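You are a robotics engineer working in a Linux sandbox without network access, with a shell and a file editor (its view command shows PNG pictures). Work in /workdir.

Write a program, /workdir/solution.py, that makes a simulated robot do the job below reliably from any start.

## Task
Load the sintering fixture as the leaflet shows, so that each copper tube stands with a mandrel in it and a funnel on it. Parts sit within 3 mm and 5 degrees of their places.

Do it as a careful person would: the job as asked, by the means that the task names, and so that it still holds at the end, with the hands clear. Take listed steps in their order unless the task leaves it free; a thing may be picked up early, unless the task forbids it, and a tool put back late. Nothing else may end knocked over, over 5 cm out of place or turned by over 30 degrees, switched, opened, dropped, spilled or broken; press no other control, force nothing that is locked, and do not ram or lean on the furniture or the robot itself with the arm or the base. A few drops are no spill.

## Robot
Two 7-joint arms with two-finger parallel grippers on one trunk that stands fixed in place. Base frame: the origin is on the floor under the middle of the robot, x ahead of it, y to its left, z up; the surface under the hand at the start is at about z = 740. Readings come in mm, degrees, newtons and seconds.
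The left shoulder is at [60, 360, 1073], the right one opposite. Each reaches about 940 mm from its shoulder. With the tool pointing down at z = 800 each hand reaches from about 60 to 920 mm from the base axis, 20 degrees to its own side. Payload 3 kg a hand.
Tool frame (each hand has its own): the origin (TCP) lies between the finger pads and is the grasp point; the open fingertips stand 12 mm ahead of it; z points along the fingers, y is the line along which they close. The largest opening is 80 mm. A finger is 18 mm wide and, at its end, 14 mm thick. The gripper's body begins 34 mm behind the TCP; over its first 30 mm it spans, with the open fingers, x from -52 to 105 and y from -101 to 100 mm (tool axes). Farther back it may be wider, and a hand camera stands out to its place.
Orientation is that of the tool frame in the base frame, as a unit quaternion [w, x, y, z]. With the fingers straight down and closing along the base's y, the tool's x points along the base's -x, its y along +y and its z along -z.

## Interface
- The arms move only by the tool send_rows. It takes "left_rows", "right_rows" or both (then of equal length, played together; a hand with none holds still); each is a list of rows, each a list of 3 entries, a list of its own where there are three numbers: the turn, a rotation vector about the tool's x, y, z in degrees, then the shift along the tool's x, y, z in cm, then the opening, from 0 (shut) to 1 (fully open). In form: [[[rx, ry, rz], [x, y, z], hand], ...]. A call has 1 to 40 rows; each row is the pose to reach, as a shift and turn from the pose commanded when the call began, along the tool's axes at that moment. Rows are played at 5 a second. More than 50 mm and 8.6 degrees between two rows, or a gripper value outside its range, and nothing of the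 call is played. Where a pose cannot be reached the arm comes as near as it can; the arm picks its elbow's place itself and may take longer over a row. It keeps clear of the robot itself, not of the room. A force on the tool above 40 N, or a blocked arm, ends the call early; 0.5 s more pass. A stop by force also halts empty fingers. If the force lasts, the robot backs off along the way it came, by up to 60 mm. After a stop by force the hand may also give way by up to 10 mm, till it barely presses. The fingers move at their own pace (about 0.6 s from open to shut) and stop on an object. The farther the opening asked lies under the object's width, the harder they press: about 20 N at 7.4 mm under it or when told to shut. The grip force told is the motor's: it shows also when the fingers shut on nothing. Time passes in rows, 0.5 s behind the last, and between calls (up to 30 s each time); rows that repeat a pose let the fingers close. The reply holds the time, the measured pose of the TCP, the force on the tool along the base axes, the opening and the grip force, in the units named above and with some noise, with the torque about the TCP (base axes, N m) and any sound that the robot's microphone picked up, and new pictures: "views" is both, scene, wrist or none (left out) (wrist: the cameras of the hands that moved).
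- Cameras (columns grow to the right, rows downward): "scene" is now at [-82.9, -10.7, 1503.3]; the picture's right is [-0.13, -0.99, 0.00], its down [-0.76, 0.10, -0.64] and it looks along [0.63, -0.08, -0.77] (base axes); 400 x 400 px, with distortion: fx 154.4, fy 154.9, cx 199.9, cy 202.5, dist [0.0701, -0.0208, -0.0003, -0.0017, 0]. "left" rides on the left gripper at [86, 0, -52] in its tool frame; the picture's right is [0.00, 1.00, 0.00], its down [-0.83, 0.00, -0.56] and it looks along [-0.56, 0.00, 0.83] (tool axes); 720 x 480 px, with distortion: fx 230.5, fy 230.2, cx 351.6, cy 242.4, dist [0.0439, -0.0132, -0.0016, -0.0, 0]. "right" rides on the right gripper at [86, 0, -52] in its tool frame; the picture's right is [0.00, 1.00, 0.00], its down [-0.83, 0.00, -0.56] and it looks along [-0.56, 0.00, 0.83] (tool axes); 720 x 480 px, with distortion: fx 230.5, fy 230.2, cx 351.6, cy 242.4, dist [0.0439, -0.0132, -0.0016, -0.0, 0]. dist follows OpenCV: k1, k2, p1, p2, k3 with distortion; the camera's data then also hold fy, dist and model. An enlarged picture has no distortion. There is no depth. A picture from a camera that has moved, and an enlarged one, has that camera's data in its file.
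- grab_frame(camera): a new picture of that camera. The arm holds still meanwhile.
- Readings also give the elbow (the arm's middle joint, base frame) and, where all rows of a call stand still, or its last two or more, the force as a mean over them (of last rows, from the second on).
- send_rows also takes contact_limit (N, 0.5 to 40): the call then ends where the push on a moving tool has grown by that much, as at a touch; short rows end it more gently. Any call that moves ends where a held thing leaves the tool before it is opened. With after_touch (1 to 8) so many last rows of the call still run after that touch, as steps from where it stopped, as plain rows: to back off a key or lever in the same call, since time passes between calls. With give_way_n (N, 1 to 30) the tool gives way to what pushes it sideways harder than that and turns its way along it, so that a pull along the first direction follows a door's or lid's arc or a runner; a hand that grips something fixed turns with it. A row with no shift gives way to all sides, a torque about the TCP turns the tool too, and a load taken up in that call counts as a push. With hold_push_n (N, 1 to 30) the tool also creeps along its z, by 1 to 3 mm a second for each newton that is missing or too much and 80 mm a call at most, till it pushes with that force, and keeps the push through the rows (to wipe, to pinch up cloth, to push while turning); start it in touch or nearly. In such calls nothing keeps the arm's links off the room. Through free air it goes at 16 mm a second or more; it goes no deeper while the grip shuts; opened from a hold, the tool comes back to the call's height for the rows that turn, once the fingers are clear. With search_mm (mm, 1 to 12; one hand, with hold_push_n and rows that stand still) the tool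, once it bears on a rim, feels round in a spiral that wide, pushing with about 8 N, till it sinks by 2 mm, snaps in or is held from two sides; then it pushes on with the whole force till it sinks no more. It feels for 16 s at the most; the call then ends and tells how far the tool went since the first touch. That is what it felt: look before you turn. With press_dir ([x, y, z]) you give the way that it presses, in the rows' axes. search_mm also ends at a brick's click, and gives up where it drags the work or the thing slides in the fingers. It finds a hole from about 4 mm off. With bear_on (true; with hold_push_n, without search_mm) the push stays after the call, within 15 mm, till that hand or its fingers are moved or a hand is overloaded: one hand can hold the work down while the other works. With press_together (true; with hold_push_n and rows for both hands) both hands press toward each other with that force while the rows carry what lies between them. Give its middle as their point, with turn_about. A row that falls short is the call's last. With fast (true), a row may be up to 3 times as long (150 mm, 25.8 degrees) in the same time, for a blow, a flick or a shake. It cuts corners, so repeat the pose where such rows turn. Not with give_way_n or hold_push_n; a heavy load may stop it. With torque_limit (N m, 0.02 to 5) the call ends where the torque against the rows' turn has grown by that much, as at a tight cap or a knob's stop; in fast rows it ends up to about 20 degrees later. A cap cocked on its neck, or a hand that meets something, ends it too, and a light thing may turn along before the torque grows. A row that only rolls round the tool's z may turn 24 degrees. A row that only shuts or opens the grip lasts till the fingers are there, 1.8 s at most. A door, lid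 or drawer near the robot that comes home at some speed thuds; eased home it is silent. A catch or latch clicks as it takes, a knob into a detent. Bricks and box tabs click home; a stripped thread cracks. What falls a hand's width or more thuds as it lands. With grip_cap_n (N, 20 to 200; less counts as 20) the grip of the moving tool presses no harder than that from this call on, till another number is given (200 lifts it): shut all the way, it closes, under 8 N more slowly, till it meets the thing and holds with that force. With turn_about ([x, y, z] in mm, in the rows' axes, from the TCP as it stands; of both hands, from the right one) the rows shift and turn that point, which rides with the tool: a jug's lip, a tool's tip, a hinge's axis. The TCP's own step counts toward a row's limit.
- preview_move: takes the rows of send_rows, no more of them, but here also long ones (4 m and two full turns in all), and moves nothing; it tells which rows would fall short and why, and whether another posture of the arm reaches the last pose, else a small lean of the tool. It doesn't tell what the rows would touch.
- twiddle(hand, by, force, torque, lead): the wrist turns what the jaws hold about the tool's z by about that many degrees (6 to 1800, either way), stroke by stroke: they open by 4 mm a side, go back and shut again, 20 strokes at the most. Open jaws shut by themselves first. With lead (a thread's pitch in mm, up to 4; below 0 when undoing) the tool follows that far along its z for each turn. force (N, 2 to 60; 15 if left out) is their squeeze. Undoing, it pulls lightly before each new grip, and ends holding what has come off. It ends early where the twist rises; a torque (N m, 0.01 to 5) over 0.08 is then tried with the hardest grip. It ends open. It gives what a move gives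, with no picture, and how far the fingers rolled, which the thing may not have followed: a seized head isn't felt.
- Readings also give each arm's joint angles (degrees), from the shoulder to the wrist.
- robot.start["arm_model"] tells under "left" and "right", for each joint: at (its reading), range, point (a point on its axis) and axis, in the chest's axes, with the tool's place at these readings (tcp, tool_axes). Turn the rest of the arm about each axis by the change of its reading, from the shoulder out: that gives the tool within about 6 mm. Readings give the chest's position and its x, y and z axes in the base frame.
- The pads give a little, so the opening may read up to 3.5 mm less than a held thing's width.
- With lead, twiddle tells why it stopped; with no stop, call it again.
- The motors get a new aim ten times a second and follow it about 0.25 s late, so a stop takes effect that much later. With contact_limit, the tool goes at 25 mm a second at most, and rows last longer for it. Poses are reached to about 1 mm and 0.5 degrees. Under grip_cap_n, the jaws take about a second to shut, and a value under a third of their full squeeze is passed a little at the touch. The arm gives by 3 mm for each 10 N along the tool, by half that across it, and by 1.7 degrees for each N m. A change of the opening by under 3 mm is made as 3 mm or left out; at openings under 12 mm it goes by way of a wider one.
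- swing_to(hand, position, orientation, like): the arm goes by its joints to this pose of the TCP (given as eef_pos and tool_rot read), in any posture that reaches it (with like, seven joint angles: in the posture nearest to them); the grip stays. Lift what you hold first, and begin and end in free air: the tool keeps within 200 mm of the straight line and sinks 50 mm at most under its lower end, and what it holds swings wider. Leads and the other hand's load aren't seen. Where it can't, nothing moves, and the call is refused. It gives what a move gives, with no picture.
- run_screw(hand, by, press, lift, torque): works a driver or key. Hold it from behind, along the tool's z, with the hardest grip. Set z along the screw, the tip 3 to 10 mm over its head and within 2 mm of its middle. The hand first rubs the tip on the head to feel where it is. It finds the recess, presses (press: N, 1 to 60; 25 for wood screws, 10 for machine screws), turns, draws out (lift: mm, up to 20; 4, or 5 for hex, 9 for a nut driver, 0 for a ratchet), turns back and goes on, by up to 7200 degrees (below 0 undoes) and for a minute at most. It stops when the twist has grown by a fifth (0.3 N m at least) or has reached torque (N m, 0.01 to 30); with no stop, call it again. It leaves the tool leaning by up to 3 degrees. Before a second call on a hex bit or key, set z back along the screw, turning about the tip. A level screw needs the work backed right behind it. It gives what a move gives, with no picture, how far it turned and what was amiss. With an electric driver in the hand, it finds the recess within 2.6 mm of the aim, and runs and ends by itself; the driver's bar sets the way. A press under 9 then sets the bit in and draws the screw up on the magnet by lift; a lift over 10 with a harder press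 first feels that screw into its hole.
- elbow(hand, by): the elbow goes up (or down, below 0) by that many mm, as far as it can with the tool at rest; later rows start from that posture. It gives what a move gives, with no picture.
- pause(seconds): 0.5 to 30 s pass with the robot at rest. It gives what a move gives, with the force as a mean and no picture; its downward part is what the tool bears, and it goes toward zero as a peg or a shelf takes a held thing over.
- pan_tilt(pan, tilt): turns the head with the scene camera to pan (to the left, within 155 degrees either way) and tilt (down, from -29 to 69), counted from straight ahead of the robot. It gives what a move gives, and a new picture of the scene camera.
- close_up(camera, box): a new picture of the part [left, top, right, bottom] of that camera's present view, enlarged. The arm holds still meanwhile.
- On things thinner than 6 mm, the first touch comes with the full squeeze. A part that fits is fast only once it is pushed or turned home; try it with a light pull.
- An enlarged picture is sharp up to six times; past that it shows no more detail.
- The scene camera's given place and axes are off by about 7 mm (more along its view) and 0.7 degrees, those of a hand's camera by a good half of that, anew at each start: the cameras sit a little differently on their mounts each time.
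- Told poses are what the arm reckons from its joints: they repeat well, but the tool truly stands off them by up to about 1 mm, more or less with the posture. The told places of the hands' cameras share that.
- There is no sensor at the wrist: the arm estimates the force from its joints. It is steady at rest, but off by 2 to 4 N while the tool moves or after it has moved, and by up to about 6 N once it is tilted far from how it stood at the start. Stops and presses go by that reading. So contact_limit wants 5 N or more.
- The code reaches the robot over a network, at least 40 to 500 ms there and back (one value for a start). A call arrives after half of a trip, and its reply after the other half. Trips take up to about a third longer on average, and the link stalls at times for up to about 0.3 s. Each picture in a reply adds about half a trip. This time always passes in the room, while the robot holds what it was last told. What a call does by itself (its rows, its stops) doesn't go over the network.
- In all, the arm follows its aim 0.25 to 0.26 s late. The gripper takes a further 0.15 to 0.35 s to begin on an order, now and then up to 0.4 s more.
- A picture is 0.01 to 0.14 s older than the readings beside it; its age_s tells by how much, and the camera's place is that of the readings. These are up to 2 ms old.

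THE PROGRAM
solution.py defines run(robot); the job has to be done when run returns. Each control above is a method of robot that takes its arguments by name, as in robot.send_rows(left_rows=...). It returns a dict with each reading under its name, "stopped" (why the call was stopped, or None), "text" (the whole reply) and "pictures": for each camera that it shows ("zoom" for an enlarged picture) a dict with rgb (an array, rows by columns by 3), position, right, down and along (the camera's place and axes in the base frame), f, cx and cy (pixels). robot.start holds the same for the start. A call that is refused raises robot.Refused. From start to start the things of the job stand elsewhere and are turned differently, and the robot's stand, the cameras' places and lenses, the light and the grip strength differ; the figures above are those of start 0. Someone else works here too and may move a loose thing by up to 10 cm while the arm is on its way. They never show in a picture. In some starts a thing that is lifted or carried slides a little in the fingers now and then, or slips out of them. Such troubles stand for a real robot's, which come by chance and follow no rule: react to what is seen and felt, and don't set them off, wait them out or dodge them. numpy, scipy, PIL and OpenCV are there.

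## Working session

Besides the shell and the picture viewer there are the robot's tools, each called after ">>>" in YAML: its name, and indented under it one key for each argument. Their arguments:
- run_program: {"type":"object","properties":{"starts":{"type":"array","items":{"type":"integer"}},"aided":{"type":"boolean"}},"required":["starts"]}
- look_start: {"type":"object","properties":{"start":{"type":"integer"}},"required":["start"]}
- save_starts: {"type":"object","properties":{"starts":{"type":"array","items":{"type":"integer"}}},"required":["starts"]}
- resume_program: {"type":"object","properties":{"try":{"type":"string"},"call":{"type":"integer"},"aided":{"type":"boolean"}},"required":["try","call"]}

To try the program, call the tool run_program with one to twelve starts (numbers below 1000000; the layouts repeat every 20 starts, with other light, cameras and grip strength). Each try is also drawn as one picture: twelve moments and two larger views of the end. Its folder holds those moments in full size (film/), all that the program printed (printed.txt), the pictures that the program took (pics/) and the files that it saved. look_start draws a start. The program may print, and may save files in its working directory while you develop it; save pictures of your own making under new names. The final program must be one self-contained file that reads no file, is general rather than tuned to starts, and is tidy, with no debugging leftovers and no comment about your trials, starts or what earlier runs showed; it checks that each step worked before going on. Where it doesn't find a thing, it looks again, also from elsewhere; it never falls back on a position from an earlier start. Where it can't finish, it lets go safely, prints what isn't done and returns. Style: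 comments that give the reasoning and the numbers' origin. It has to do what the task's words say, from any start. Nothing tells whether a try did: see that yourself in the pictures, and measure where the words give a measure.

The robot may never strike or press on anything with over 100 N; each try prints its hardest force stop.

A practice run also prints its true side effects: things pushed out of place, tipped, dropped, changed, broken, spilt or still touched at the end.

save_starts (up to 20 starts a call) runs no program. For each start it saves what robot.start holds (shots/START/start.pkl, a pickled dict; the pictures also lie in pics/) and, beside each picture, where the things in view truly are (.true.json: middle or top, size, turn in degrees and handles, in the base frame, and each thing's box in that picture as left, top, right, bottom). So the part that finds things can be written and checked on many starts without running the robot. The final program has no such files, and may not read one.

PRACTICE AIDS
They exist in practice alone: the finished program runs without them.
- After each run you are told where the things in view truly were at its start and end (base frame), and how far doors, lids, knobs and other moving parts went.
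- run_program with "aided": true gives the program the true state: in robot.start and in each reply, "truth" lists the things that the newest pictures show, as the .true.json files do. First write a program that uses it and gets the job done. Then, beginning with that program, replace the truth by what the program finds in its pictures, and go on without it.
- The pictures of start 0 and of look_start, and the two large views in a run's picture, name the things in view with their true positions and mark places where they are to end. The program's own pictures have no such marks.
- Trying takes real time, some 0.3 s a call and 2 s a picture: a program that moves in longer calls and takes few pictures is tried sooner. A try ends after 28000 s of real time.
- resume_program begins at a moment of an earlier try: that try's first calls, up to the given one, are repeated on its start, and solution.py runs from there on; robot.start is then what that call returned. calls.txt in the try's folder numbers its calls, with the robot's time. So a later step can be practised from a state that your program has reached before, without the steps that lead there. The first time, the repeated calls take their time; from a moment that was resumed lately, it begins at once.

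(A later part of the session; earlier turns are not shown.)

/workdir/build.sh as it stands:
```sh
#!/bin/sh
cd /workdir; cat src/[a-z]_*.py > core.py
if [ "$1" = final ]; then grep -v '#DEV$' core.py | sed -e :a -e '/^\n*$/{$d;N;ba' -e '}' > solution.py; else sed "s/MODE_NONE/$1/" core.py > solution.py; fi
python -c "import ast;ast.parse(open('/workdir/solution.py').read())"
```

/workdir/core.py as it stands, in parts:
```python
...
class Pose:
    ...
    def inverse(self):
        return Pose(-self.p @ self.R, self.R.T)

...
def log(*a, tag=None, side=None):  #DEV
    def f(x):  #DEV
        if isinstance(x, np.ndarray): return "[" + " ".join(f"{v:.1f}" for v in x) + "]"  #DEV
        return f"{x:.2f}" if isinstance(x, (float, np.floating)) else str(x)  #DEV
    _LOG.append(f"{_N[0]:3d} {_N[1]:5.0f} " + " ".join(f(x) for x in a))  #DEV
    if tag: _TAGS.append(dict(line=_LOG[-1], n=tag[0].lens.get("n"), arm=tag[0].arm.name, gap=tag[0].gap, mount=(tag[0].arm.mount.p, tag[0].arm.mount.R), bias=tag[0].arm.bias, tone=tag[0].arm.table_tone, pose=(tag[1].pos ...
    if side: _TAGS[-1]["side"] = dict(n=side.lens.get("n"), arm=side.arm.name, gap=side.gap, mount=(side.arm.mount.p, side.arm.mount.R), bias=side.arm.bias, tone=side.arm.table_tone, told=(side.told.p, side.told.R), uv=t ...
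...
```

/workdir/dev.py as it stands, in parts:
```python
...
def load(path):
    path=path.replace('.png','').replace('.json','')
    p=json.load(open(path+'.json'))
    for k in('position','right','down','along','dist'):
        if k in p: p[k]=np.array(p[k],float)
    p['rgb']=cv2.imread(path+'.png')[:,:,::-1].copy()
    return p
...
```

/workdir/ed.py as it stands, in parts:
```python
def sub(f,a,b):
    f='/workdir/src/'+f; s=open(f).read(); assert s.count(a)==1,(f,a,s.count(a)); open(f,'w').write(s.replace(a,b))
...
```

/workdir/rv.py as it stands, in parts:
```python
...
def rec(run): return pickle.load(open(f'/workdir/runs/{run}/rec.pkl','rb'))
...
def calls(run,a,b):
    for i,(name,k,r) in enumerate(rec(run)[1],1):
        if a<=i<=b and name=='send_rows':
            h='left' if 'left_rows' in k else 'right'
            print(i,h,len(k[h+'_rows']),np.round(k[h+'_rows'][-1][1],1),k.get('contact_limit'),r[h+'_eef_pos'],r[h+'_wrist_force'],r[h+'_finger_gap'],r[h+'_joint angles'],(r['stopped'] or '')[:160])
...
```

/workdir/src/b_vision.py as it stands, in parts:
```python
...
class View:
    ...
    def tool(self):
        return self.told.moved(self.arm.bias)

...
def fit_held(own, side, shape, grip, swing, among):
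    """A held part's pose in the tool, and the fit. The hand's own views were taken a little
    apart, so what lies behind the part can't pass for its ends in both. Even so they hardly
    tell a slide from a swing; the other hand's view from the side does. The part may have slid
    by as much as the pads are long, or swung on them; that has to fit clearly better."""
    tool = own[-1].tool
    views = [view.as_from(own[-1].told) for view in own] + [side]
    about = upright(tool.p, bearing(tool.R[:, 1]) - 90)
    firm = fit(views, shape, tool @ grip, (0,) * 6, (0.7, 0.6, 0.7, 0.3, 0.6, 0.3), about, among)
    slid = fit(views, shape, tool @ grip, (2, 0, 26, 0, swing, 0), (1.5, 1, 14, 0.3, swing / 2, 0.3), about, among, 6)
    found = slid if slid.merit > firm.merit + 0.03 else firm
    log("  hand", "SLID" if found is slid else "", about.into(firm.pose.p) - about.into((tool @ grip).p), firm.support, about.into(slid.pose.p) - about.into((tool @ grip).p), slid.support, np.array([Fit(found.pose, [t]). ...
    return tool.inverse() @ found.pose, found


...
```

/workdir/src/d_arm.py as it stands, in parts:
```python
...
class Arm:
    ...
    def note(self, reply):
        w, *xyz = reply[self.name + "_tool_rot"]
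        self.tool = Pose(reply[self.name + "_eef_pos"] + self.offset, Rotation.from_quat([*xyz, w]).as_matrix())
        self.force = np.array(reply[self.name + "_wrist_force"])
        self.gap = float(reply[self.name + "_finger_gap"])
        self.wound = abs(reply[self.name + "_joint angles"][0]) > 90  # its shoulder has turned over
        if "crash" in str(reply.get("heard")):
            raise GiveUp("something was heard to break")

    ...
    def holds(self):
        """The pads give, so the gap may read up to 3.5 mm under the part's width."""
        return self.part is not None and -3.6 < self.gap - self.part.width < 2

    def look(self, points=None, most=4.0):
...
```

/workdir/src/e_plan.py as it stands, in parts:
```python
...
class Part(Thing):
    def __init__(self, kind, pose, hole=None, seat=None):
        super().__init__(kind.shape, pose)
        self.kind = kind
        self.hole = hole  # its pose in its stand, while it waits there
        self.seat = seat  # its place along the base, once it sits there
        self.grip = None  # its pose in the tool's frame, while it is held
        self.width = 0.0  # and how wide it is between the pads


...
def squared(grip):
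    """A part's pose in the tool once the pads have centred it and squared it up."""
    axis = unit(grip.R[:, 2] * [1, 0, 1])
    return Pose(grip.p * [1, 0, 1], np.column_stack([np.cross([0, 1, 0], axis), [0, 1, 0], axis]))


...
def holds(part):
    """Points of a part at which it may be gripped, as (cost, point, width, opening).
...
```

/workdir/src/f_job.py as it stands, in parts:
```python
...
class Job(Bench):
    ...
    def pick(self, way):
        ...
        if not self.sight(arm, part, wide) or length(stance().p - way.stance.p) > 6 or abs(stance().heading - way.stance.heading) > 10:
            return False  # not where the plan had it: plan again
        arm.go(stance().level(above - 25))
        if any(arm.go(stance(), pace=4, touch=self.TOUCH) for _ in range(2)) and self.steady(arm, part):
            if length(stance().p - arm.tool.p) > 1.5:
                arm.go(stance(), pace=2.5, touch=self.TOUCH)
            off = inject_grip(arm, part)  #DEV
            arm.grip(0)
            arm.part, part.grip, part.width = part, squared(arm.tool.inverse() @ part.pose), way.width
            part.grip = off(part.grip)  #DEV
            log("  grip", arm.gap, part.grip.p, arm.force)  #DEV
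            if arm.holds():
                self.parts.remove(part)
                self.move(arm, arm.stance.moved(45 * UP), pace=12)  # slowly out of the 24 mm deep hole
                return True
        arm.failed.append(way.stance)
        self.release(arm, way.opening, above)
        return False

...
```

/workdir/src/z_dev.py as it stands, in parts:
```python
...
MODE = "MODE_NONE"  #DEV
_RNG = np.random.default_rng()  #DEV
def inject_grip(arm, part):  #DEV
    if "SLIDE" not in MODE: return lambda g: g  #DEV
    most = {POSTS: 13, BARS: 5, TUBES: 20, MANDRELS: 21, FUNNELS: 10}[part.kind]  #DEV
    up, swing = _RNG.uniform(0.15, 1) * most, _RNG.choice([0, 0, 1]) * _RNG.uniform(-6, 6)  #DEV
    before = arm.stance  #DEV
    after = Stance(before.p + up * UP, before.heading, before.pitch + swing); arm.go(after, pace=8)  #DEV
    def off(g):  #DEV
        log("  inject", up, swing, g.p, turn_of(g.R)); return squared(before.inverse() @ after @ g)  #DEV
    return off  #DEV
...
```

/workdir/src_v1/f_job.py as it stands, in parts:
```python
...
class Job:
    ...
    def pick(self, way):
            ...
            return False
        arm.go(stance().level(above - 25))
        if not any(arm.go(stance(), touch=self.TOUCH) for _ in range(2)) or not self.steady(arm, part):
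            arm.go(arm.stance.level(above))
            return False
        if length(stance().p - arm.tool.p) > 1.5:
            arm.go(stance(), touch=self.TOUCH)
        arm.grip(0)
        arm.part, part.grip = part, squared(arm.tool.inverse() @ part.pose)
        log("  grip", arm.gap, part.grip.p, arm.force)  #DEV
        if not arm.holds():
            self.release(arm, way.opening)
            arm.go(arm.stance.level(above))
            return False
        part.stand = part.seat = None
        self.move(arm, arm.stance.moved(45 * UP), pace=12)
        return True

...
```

View /workdir/runs/045_start101/film.png

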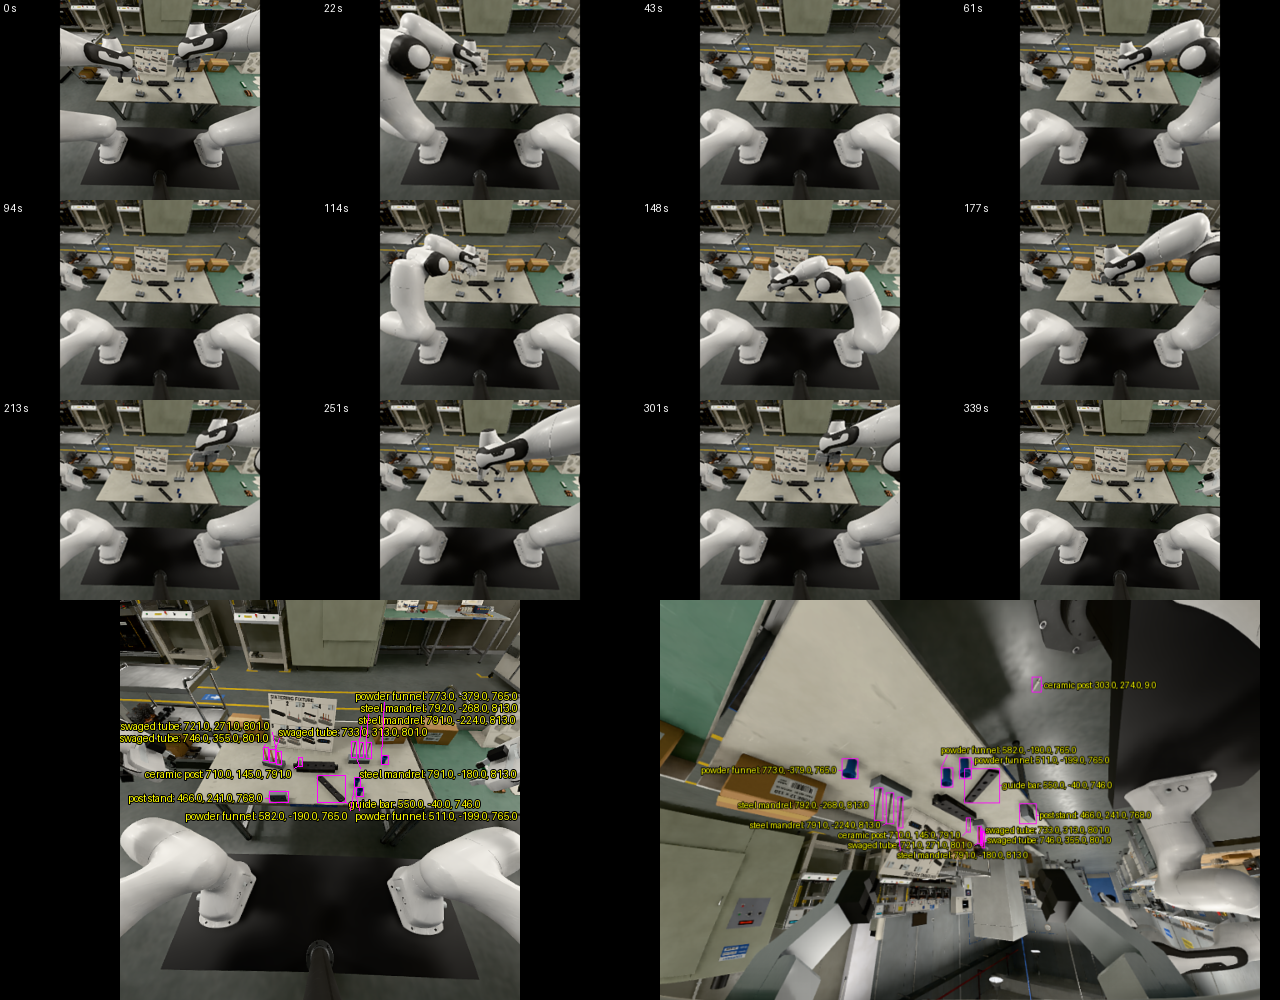

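```bash
cd /workdir && python - <<'EOF'
import rv,numpy as np
for i,(n,k,r) in enumerate(rv.rec('045_start101')[1],1):
    if 83<=i<=89 and n=='send_rows':
        h='left' if 'left_rows' in k else 'right'
        print(i,h,len(k[h+'_rows']),np.round(k[h+'_rows'][-1][1],1),round(k[h+'_rows'][-1][2]*80),r['clock'],r[h+'_eef_pos'],r[h+'_wrist_force'],r[h+'_finger_gap'],r[h+'_finger_force'],r.get('heard'),(r['stopped'] or '')[:100])
EOF
cat > slips.py <<'EOF'
import glob,pickle,numpy as np,re,sys
for f in sorted(glob.glob('runs/*/log.txt')):
    run=f.split('/')[1]; L=open(f).read().split('\n')
    if run<'010': continue
    for k,l in enumerate(L):
        if 'SLIPPED' in l and 'DROP' not in L[k-1]:
            n=int(l.split()[0]); calls=pickle.load(open(f'runs/{run}/rec.pkl','rb'))[1]
            pick=[x for x in L[:k] if ' pick ' in x][-1].split()
            name,kw,r=calls[n-1]; h='left' if 'left_rows' in kw else 'right'; before=[c[2] for c in calls[:n-1] if h+'_finger_force' in c[2]][-1]
            print(run,n,pick[3],'pitch',pick[-2],'grip',before[h+'_finger_force'],before[h+'_finger_gap'],'->',r[h+'_finger_gap'],r[h+'_finger_force'],'dz',round(r[h+'_eef_pos'][2]-before[h+'_eef_pos'][2]),'rows',len(kw[h+'_rows']),(r['stopped'] or '')[11:17],r.get('heard') or '')
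EOF
python slips.py; python rv.py 045_start101 82 88 90 92
```

```text
83 right 2 [0. 0. 0.] 0 153.2 [536.2, 264.4, 808.7] [-0.3, -1.2, 0.4] 18.2 24.5 None 
84 right 5 [-0.9  0.  -4.4] 0 155.0 [535.7, 265.0, 854.1] [0.2, -1.2, -0.9] 7.3 25.1 None 
85 right 2 [0. 0. 0.] 32 156.7 [535.6, 265.1, 854.0] [0.2, -1.2, -0.4] 32.3 0.2 thud 
86 right 5 [-1.6 -0.  -7.4] 32 158.5 [535.3, 265.4, 929.8] [0.1, -1.9, -0.9] 32.3 0.0 None 
87 right 7 [10.3  6.  -2.2] 32 160.7 [431.0, 203.8, 928.9] [-0.6, -1.4, -1.3] 32.3 0.0 None 
89 right 7 [-6.5 -2.5 -0. ] 32 163.3 [499.4, 216.4, 929.1] [-1.7, -1.0, 0.8] 32.3 0.0 None 
010_start0 129 tube pitch -0.00 grip 20.1 12.0 -> 0.0 15.5 dz 46 rows 5 row 5  
011_start15 145 mandrel pitch 45.00 grip 30.9 7.0 -> 0.0 23.7 dz 45 rows 5 row 5  
012_start0 106 tube pitch 0.00 grip 20.0 11.5 -> 0.0 15.4 dz 43 rows 5 row 4  
012_start2 219 funnel pitch 0.00 grip 36.0 32.8 -> 22.9 0.0 dz 45 rows 5 row 5  
018_start30 164 tube pitch -12.00 grip 26.2 11.7 -> 0.0 20.6 dz 45 rows 5 row 5  
020_start31 79 post pitch 12.00 grip 44.0 17.6 -> 0.0 33.3 dz 45 rows 5 row 5  
034_start11 225 mandrel pitch 0.00 grip 22.2 6.7 -> 0.0 16.4 dz 45 rows 5 row 5  
034_start11 330 funnel pitch -12.00 grip 21.5 32.9 -> 2.6 0.1 dz 45 rows 5 row 5  
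034_start14 281 funnel pitch -12.00 grip 26.8 32.6 -> 0.0 20.4 dz 45 rows 5 row 5  
034_start14 299 funnel pitch -24.00 grip 27.2 33.0 -> 0.0 21.2 dz 34 rows 27 row 22 
044_start67 60 post pitch 12.00 grip 26.0 17.6 -> 0.0 18.3 dz 45 rows 5 row 5  
044_start67 360 funnel pitch 12.00 grip 26.3 33.0 -> 20.2 0.1 dz 134 rows 23 row 5  thud
045_start101 84 post pitch 12.00 grip 24.5 18.2 -> 7.3 25.1 dz 45 rows 5  
045_start50 361 funnel pitch 24.00 grip 33.1 23.2 -> 0.0 25.7 dz 6 rows 25 row 22 
```

View /workdir/v.png

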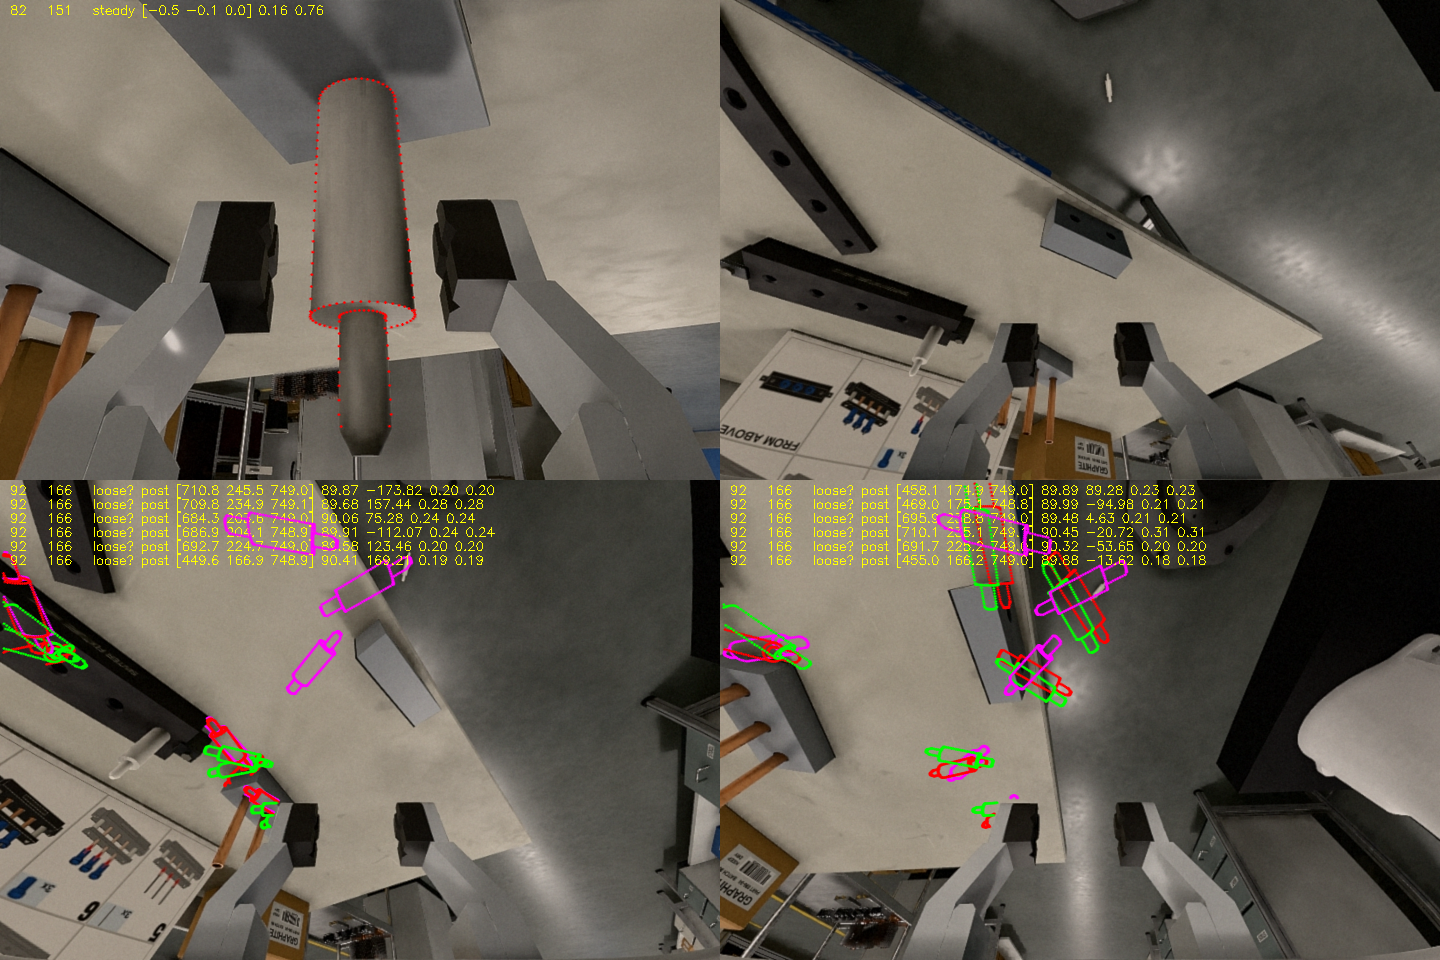

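```bash
cd /workdir && python - <<'EOF'
from ed import *
sub('d_arm.py','''        """The pads give, so the gap may read up to 3.5 mm under the part's width."""
        return self.part is not None and -3.6 < self.gap - self.part.width < 2
''','''        """Whether the fingers press on something; a post that slides is caught by its pin."""
        return self.gap > 3 and self.squeeze > 5
''')
sub('d_arm.py','''        self.gap = float(reply[self.name + "_finger_gap"])
''','''        self.gap, self.squeeze = reply[self.name + "_finger_gap"], reply[self.name + "_finger_force"]
''')
sub('e_plan.py','''        self.width = 0.0  # and how wide it is between the pads
''','')
sub('f_job.py','''            arm.part, part.grip, part.width = part, squared(arm.tool.inverse() @ part.pose), way.width
''','''            arm.part, part.grip = part, squared(arm.tool.inverse() @ part.pose)
''')
sub('f_job.py','''            if arm.holds():
''','''            if -3.6 < arm.gap - way.width < 2:  # the pads give, so the gap reads up to 3.5 mm less
''')
sub('b_vision.py','(2, 0, 26, 0, swing, 0)','(2, 0, 29, 0, swing, 0)')
s=open('src/z_dev.py').read()
s=s.replace('''    up, swing = _RNG.uniform(0.15, 1) * most,''','''    up, swing = _RNG.uniform(20, 28) if "PIN" in MODE and part.kind is POSTS else _RNG.uniform(0.15, 1) * most,''')
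s=s.replace('''    if "SLIDE" not in MODE: return lambda g: g  #DEV''','''    if "SLIDE" not in MODE or "PIN" in MODE and part.kind is not POSTS: return lambda g: g  #DEV''')
s=s.replace('''        log("  inject", up,''','''        arm.gap = 18 if "PIN" in MODE else arm.gap; log("  inject", up,''')
open('src/z_dev.py','w').write(s)
EOF
grep -n "\.width" src/*.py | cut -c1-140; sh build.sh SLIDEPIN
```

```text
src/e_plan.py:11:        self.name, self.shape, self.colour, self.width, self.hold = name, shape, colour, width, hold
src/e_plan.py:139:        self.width, self.opening = width, opening
src/e_plan.py:159:        return [((along / 22) ** 2 + abs(aside) / 12, [along, aside, kind.hold], kind.width,
src/e_plan.py:160:                 max(kind.opening, kind.width + 2 * abs(aside) + 8))
src/f_job.py:389:            if -3.6 < arm.gap - way.width < 2:  # the pads give, so the gap reads up to 3.5 mm less
src/z_dev.py:50:    log("DROP", part.kind.name, arm.tool.p, arm.tool.p - s.p); arm.grip(part.kind.width + 12); raise Slipped  #DEV
```

>>> run_program:
  starts: [121,52,53,55]

```text
start 121: the program ran to its end; ended at 581 s after 314 calls; force stops 0; side effects: none; picture: runs/046_start121/film.png
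truly, at the start (base frame, mm): ceramic post middle [535.0, 264.0, 792.0], turned -100.0 degrees; ceramic post middle [528.0, 221.0, 792.0], turned -100.0 degrees; guide bar middle [550.0, -40.0, 746.0], turned -142.0 degrees; swaged tube middle [746.0, 355.0, 801.0], turned -107.0 degrees; swaged tube middle [733.0, 313.0, 801.0], turned -107.0 degrees; swaged tube middle [721.0, 271.0, 801.0], turned -107.0 degrees; steel mandrel middle [791.0, -180.0, 813.0], turned -89.0 degrees; steel mandrel middle [791.0, -224.0, 813.0], turned -89.0 degrees; steel mandrel middle [792.0, -268.0, 813.0], turned -89.0 degrees; powder funnel middle [511.0, -199.0, 765.0], turned 125.0 degrees; powder funnel middle [773.0, -379.0, 765.0], turned -161.0 degrees; powder funnel middle [582.0, -190.0, 765.0], turned -128.0 degrees; post stand middle [532.0, 243.0, 755.0], turned -100.0 degrees; mandrel stand middle [791.0, -224.0, 755.0], turned -89.0 degrees; tube stand middle [733.0, 313.0, 755.0], turned -107.0 degrees
truly, at the end (base frame, mm): ceramic post middle [710.0, -45.0, 791.0], turned -74.0 degrees; ceramic post middle [710.0, 145.0, 791.0], turned -99.0 degrees; guide bar middle [710.0, 49.0, 819.0], turned -90.0 degrees; swaged tube middle [709.0, 2.0, 803.0], turned -165.0 degrees; swaged tube middle [710.0, 49.0, 803.0], turned -150.0 degrees; swaged tube middle [709.0, 97.0, 803.0], turned -122.0 degrees; steel mandrel middle [709.0, 1.0, 824.0], turned -86.0 degrees; steel mandrel middle [710.0, 48.0, 823.0], turned -27.0 degrees; steel mandrel middle [709.0, 96.0, 824.0], turned -93.0 degrees; powder funnel middle [709.0, 1.0, 850.0], turned 123.0 degrees; powder funnel middle [709.0, 97.0, 850.0], turned -176.0 degrees; powder funnel middle [710.0, 49.0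, 850.0], turned -142.0 degrees
The fixture is loaded.

start 52: the program ran to its end; ended at 536 s after 294 calls; force stops 0; side effects: none; picture: runs/046_start52/film.png
truly, at the start (base frame, mm): ceramic post middle [541.0, 282.0, 792.0], turned -54.0 degrees; ceramic post middle [567.0, 246.0, 792.0], turned -54.0 degrees; guide bar middle [549.0, -220.0, 746.0], turned 89.0 degrees; swaged tube middle [756.0, 304.0, 801.0], turned -87.0 degrees; swaged tube middle [758.0, 260.0, 801.0], turned -87.0 degrees; swaged tube middle [760.0, 216.0, 801.0], turned -87.0 degrees; steel mandrel middle [647.0, -181.0, 813.0], turned -87.0 degrees; steel mandrel middle [649.0, -225.0, 813.0], turned -87.0 degrees; steel mandrel middle [651.0, -269.0, 813.0], turned -87.0 degrees; powder funnel middle [728.0, -317.0, 765.0], turned 48.0 degrees; powder funnel middle [844.0, -336.0, 765.0], turned 80.0 degrees; powder funnel middle [635.0, -349.0, 765.0], turned -120.0 degrees; post stand middle [554.0, 264.0, 755.0], turned -54.0 degrees; mandrel stand middle [649.0, -225.0, 755.0], turned -87.0 degrees; tube stand middle [758.0, 260.0, 755.0], turned -87.0 degrees; sintering leaflet middle [926.0, -12.0, 873.0], turned -91.0 degrees
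truly, at the end (base frame, mm): ceramic post middle [710.0, 95.0, 791.0], turned -98.0 degrees; ceramic post middle [710.0, -95.0, 791.0], turned -54.0 degrees; guide bar middle [710.0, 0.0, 819.0], turned 90.0 degrees; swaged tube middle [710.0, 48.0, 803.0], turned -102.0 degrees; swaged tube middle [710.0, -48.0, 803.0], turned -73.0 degrees; swaged tube middle [710.0, 0.0, 803.0], turned -104.0 degrees; steel mandrel middle [709.0, -1.0, 824.0], turned -71.0 degrees; steel mandrel middle [710.0, 48.0, 823.0], turned -161.0 degrees; steel mandrel middle [709.0, -49.0, 823.0], turned -86.0 degrees; powder funnel middle [709.0, 48.0, 850.0], turned 18.0 degrees; powder funnel middle [710.0, -48.0, 850.0], turned 141.0 degrees; powder funnel middle [710.0, -1.0, 850.0], turned -60.0 degrees
The fixture is loaded.

start 53: the program ran to its end; ended at 674 s after 339 calls; force stops 0; side effects: none; picture: runs/046_start53/film.png
truly, at the start (base frame, mm): ceramic post middle [558.0, 246.0, 792.0], turned -113.0 degrees; ceramic post middle [541.0, 205.0, 792.0], turned -113.0 degrees; guide bar middle [571.0, 13.0, 746.0], turned -146.0 degrees; swaged tube middle [731.0, 222.0, 801.0], turned -74.0 degrees; swaged tube middle [743.0, 180.0, 801.0], turned -74.0 degrees; swaged tube middle [755.0, 138.0, 801.0], turned -74.0 degrees; steel mandrel middle [735.0, -299.0, 813.0], turned -108.0 degrees; steel mandrel middle [722.0, -341.0, 813.0], turned -108.0 degrees; steel mandrel middle [708.0, -383.0, 813.0], turned -108.0 degrees; powder funnel middle [763.0, -41.0, 765.0], turned -88.0 degrees; powder funnel middle [599.0, -140.0, 765.0], turned -83.0 degrees; powder funnel middle [508.0, -406.0, 765.0], turned -91.0 degrees; post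 stand middle [549.0, 226.0, 755.0], turned -113.0 degrees; mandrel stand middle [722.0, -341.0, 755.0], turned -108.0 degrees; tube stand middle [743.0, 180.0, 755.0], turned -74.0 degrees; sintering leaflet middle [963.0, -92.0, 873.0], turned -90.0 degrees
truly, at the end (base frame, mm): ceramic post middle [710.0, -145.0, 791.0], turned -68.0 degrees; ceramic post middle [710.0, 45.0, 791.0], turned -143.0 degrees; guide bar middle [709.0, -50.0, 819.0], turned -90.0 degrees; swaged tube middle [710.0, -2.0, 803.0], turned -87.0 degrees; swaged tube middle [710.0, -99.0, 803.0], turned -30.0 degrees; swaged tube middle [710.0, -50.0, 803.0], turned -105.0 degrees; steel mandrel middle [711.0, -2.0, 823.0], turned -109.0 degrees; steel mandrel middle [710.0, -50.0, 823.0], turned -109.0 degrees; steel mandrel middle [709.0, -99.0, 823.0], turned -91.0 degrees; powder funnel middle [709.0, -49.0, 850.0], turned 45.0 degrees; powder funnel middle [710.0, -99.0, 850.0], turned -53.0 degrees; powder funnel middle [710.0, -2.0, 850.0], turned -151.0 degrees
The fixture is loaded.

start 55: the program ran to its end; ended at 530 s after 304 calls; force stops 0; side effects: none; picture: runs/046_start55/film.png
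truly, at the start (base frame, mm): ceramic post middle [584.0, 253.0, 792.0], turned -98.0 degrees; ceramic post middle [578.0, 209.0, 792.0], turned -98.0 degrees; guide bar middle [626.0, -30.0, 746.0], turned 53.0 degrees; swaged tube middle [761.0, 227.0, 801.0], turned -98.0 degrees; swaged tube middle [755.0, 183.0, 801.0], turned -98.0 degrees; swaged tube middle [748.0, 139.0, 801.0], turned -98.0 degrees; steel mandrel middle [748.0, -259.0, 813.0], turned -88.0 degrees; steel mandrel middle [749.0, -303.0, 813.0], turned -88.0 degrees; steel mandrel middle [751.0, -347.0, 813.0], turned -88.0 degrees; powder funnel middle [876.0, -338.0, 765.0], turned 68.0 degrees; powder funnel middle [660.0, -177.0, 765.0], turned -139.0 degrees; powder funnel middle [556.0, -330.0, 765.0], turned -61.0 degrees; post stand middle [581.0, 231.0, 755.0], turned -98.0 degrees; tube stand middle [755.0, 183.0, 755.0], turned -98.0 degrees; mandrel stand middle [749.0, -303.0, 755.0], turned -88.0 degrees; sintering leaflet middle [930.0, -19.0, 873.0], turned -89.0 degrees
truly, at the end (base frame, mm): ceramic post middle [760.0, 45.0, 791.0], turned -8.0 degrees; ceramic post middle [760.0, -145.0, 791.0], turned -158.0 degrees; guide bar middle [760.0, -50.0, 819.0], turned 90.0 degrees; swaged tube middle [761.0, -98.0, 803.0], turned -46.0 degrees; swaged tube middle [760.0, -50.0, 803.0], turned -9.0 degrees; swaged tube middle [760.0, -2.0, 803.0], turned -53.0 degrees; steel mandrel middle [760.0, -49.0, 824.0], turned -135.0 degrees; steel mandrel middle [761.0, -98.0, 823.0], turned -105.0 degrees; steel mandrel middle [761.0, -1.0, 823.0], turned -116.0 degrees; powder funnel middle [761.0, -98.0, 850.0], turned 113.0 degrees; powder funnel middle [760.0, -2.0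, 850.0], turned 116.0 degrees; powder funnel middle [761.0, -50.0, 850.0], turned -166.0 degrees
The fixture is loaded.
```

```bash
cd /workdir && python an.py 046 | cut -c1-125; grep -h inject runs/046*/log.txt | cut -c1-60
```

```text
== 046_start121 ['314', '581']
  post  66  hand SLID [0.1 -0.7 -0.3] 0.22 [0.4 -0.5 -22.4] 0.66 [67.9 66.2 58.7]
  post  91  hand SLID [0.6 0.6 -0.7] 0.25 [1.0 0.4 -24.6] 0.60 [48.1 70.3 64.1]
  min sight 0.72 steady 0.70 seat 0.61 hand 0.60 side 0.49 check 0.70 last 0.72
== 046_start52 ['294', '536']
  post  61  hand SLID [-1.3 0.2 -0.7] 0.26 [-1.7 -0.5 -25.5] 0.65 [68.0 66.4 50.1]
  post  86  hand SLID [-1.5 -0.2 -0.3] 0.22 [1.8 0.2 -20.8] 0.60 [62.5 62.6 44.0]
  funn 236  sight [-2.2 4.6 -0.2] 0.00 0.68 0.68
  min sight 0.68 steady 0.62 seat 0.55 hand 0.59 side 0.43 check 0.63 last 0.69
== 046_start53 ['339', '674']
    46  shift funnel 2.71 inf [495.0 -249.6 740.0] 0.00
  post  79  hand SLID [0.8 0.3 0.3] 0.24 [0.8 0.6 -26.9] 0.63 [65.3 65.0 51.9]
  post  99  hand SLID [0.1 -0.1 -0.9] 0.27 [0.7 -0.1 -21.7] 0.69 [75.0 74.9 36.6]
  tube 175  STOP left [732.0 221.9 887.5] stopped in row 5 (left hand): the held thing left the tool; the commanded pose is n
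  tube 175  SLIPPED [732.0 221.9 887.5] [1.6 -0.0 44.4] 0.00 []
  tube 183  stand tube 1.01 [742.0 180.5 740.3] 1
  min sight 0.63 steady 0.54 seat 0.51 hand 0.54 side 0.28 check 0.63 last 0.70
== 046_start55 ['304', '530']
  post  66  hand SLID [1.9 -0.5 -0.6] 0.28 [4.4 -0.5 -21.5] 0.62 [62.1 60.2 70.3]
  post  91  hand SLID [-1.1 -0.2 0.4] 0.28 [-0.6 -0.2 -24.5] 0.64 [63.8 67.4 56.2]
  tube 115  pick tube left 5.04 [761.5 226.7 843.0] -75.00 24.00 26
  tube 134  hand SLID [-2.0 -0.4 -0.1] 0.45 [-1.9 -0.2 -25.7] 0.64 [66.1 66.6 52.3]
  min sight 0.68 steady 0.65 seat 0.58 hand 0.62 side 0.44 check 0.67 last 0.72
 60   106   inject 21.70 -0.00 [-16.5 -0.0 76.1] [0.0 168.0 
 85   148   inject 23.85 -0.00 [17.5 -0.0 79.1] [-0.0 -167.6
 55    99   inject 25.68 1.21 [18.7 -0.0 80.7] [-0.0 -167.0 
 80   142   inject 20.77 -1.36 [-18.2 0.0 75.4] [0.0 166.9 0
 73   142   inject 26.61 -0.00 [17.0 0.0 81.3] [-0.0 -168.1 
 93   175   inject 21.72 0.00 [17.5 -0.0 76.4] [-0.0 -167.7 
 60   102   inject 21.28 -2.76 [13.5 0.0 77.1] [-0.0 -170.6 
 85   144   inject 24.42 0.97 [18.5 -0.0 79.2] [-0.0 -166.9 
```

```bash
cd /workdir && cat > slides.py <<'EOF'
import glob,re,numpy as np,collections
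N=collections.Counter()
for f in sorted(glob.glob('runs/*/log.txt')):
    run=f.split('/')[1]; L=open(f).read().split('\n')
    if run<'010' or run[:3] in('013','015'): continue
    ev=[]; inj=False; n=0
    for k,l in enumerate(L):
        w=l[10:].split()
        if not w: continue
        if w[0]=='pick': kind=w[1]; inj=False
        if w[0]=='grip': N[kind]+=1; n+=1
        if w[0]=='inject': inj=True
        if 'SLID' in l and not inj:
            v=[np.array(m.split(),float) for m in re.findall(r'\[([-\d. ]+)\]',l)]
            d=max(v[:2],key=lambda a:abs(a[2]))
            if abs(d[2])>2.5: ev.append(f'{kind}:{-d[2]:.0f}')
        if w[0]=='SLIPPED' and 'DROP' not in L[k-1]: ev.append(kind+':OUT')
    if ev: print(run,n,' '.join(ev))
print(N)
EOF
python slides.py
```

```text
010_start0 6 guide:-5 tube:OUT
011_start0 12 tube:-11 tube:-11
011_start1 12 guide:-4
011_start12 7 mandrel:6
011_start15 9 mandrel:OUT mandrel:3
012_start0 13 tube:OUT
012_start2 13 funnel:OUT
012_start3 12 guide:3
012_start9 10 mandrel:24 mandrel:-8
018_start30 13 tube:OUT
020_start31 4 post:OUT
034_start11 14 post:4 mandrel:OUT funnel:OUT
034_start14 13 funnel:OUT funnel:OUT
034_start54 12 mandrel:19
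035_start42 6 tube:-11
043_start61 10 guide:3
044_start67 16 post:OUT funnel:OUT
045_start101 2 post:OUT
045_start50 16 guide:4 funnel:OUT
046_start53 14 tube:OUT
046_start55 12 tube:26
Counter({'funnel': 146, 'tube': 135, 'mandrel': 122, 'post': 112, 'guide': 51})
```

```bash
cd /workdir && sh build.sh final; wc solution.py; python -m pyflakes solution.py 2>&1 | head; grep -n -v '#DEV$' src/[a-f]_*.py | awk -F: '{l=$0; sub(/^[^:]*:[^:]*:/,"",l); if (length(l)>120) print $1":"$2": "l}' | sed 's/src\///; s/:  */: /' 
```

```text
 1740 11145 86339 solution.py
python3.13: No module named pyflakes
b_vision.py:158: slope = np.linalg.norm(sample(self.view.du, line) * n[..., :1] + sample(self.view.dv, line) * n[..., 1:], axis=-1)
b_vision.py:258: return fit(views, shape, pose, spans, (along, across, 0.5, 0, 90 / shape.height, swing), upright(middle(shape, pose), pointing), among)
c_survey.py:82: return cv2.filter2D(image, -1, kernel.reshape(2 * reach + 1, -1).astype(np.float32), borderType=cv2.BORDER_CONSTANT)
d_arm.py:125: self.stance, near = min(way, key=lambda w: length(w[1].p - self.tool.p) + length(turn_of(w[1].R.T @ self.tool.R)))
d_arm.py:147: self.note(self.robot.swing_to(hand=self.name, position=(stance.p - self.offset).tolist(), orientation=[w, x, y, z],
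e_plan.py:35: poses += [shape.lying(p, pointing) for p in plan.blobs((8, 16, 24), blue, 6) for pointing in range(0, 360, 45)]
e_plan.py:38: places = plan.rectangles((np.ptp(shape.thickest), 2 * shape.radius, shape.radius), self.colour, 6) if fallen else []
f_job.py:91: merits = [min(space, 115) - 0.08 * length(spot.p - [520, 0.4 * part.pose.p[1], TABLE]) for spot, space in zip(spots, spaces)]
f_job.py:103: guesses = [g for g in plan.rectangles(kind.stand.size, steel, 8) if self.vacant(g.p + 15 * UP, stand, *self.waiting(kind))]
f_job.py:113: self.parts += [Part(kind, found.pose @ hole, hole) for hole, sign in zip(kind.holes, signs) if sign > 0.3]
f_job.py:126: for guess in [g for g in kind.guesses(plan, fallen) if self.missing(kind) > 0 and self.vacant(middle(kind.shape, g))]:
f_job.py:207: least = min(least, clearance(stance, max(arm.gap, arm.opening), close), max(5, 25 + 50 * (1.1 - arm.strain(stance))))
f_job.py:211: least = min(least, distance(np.array([[skin.min(0), skin.max(0)]]), load.into(close + sag * UP)))
f_job.py:247: options.append((effort(arm, stance, 80, cloud, 0) + (back + up) / 100 + (arm is not self.busy), arm, stance))
f_job.py:274: self.base.pose = upright([*centre[:2], TABLE], 90 + np.mean([wrap(pose.yaw - 90, 180) for pose in poses]))
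f_job.py:302: rounds = [(grid([470, 700], [-380, -20, 340], [TABLE]), 1060), (grid([420, 620], [-450, -200, 120, 350], [TABLE]), 1060)]
f_job.py:325: found = fit([view], part.shape, part.pose, (0, 0, 0, 1.5, 1.5, 0), (0.4, 0.4, 0.3, 1, 1, 0), among=self.others(part))
f_job.py:367: return Stance(way.stance.p + shift * [1, 1, way.stance.p[2] > TABLE + 20], way.stance.heading + swing, way.stance.pitch)
f_job.py:378: if not self.sight(arm, part, wide) or length(stance().p - way.stance.p) > 6 or abs(stance().heading - way.stance.heading) > 10:
f_job.py:422: found = fit(views, TUBE, tube, (0,) * 6, (0.2, 0.2, 0.2, 0.5, 0.5, 0), among=Group(others.members + among.members))
f_job.py:487: if there and length(middle(part.shape, found.pose) - middle(part.shape, part.pose)) < 3 and found.pose.tilt < 5:
f_job.py:561: later = [best_way(self.arms, p, self.seat_pose(kind, 0), np.vstack([self.cloud(p), *grown])).cost for p in close]
f_job.py:596: view = self.look_over(self.base.pose.p - [110, 0, 0], self.HIGH + 20, 0, np.vstack([part.skin for part in funnels]))
```

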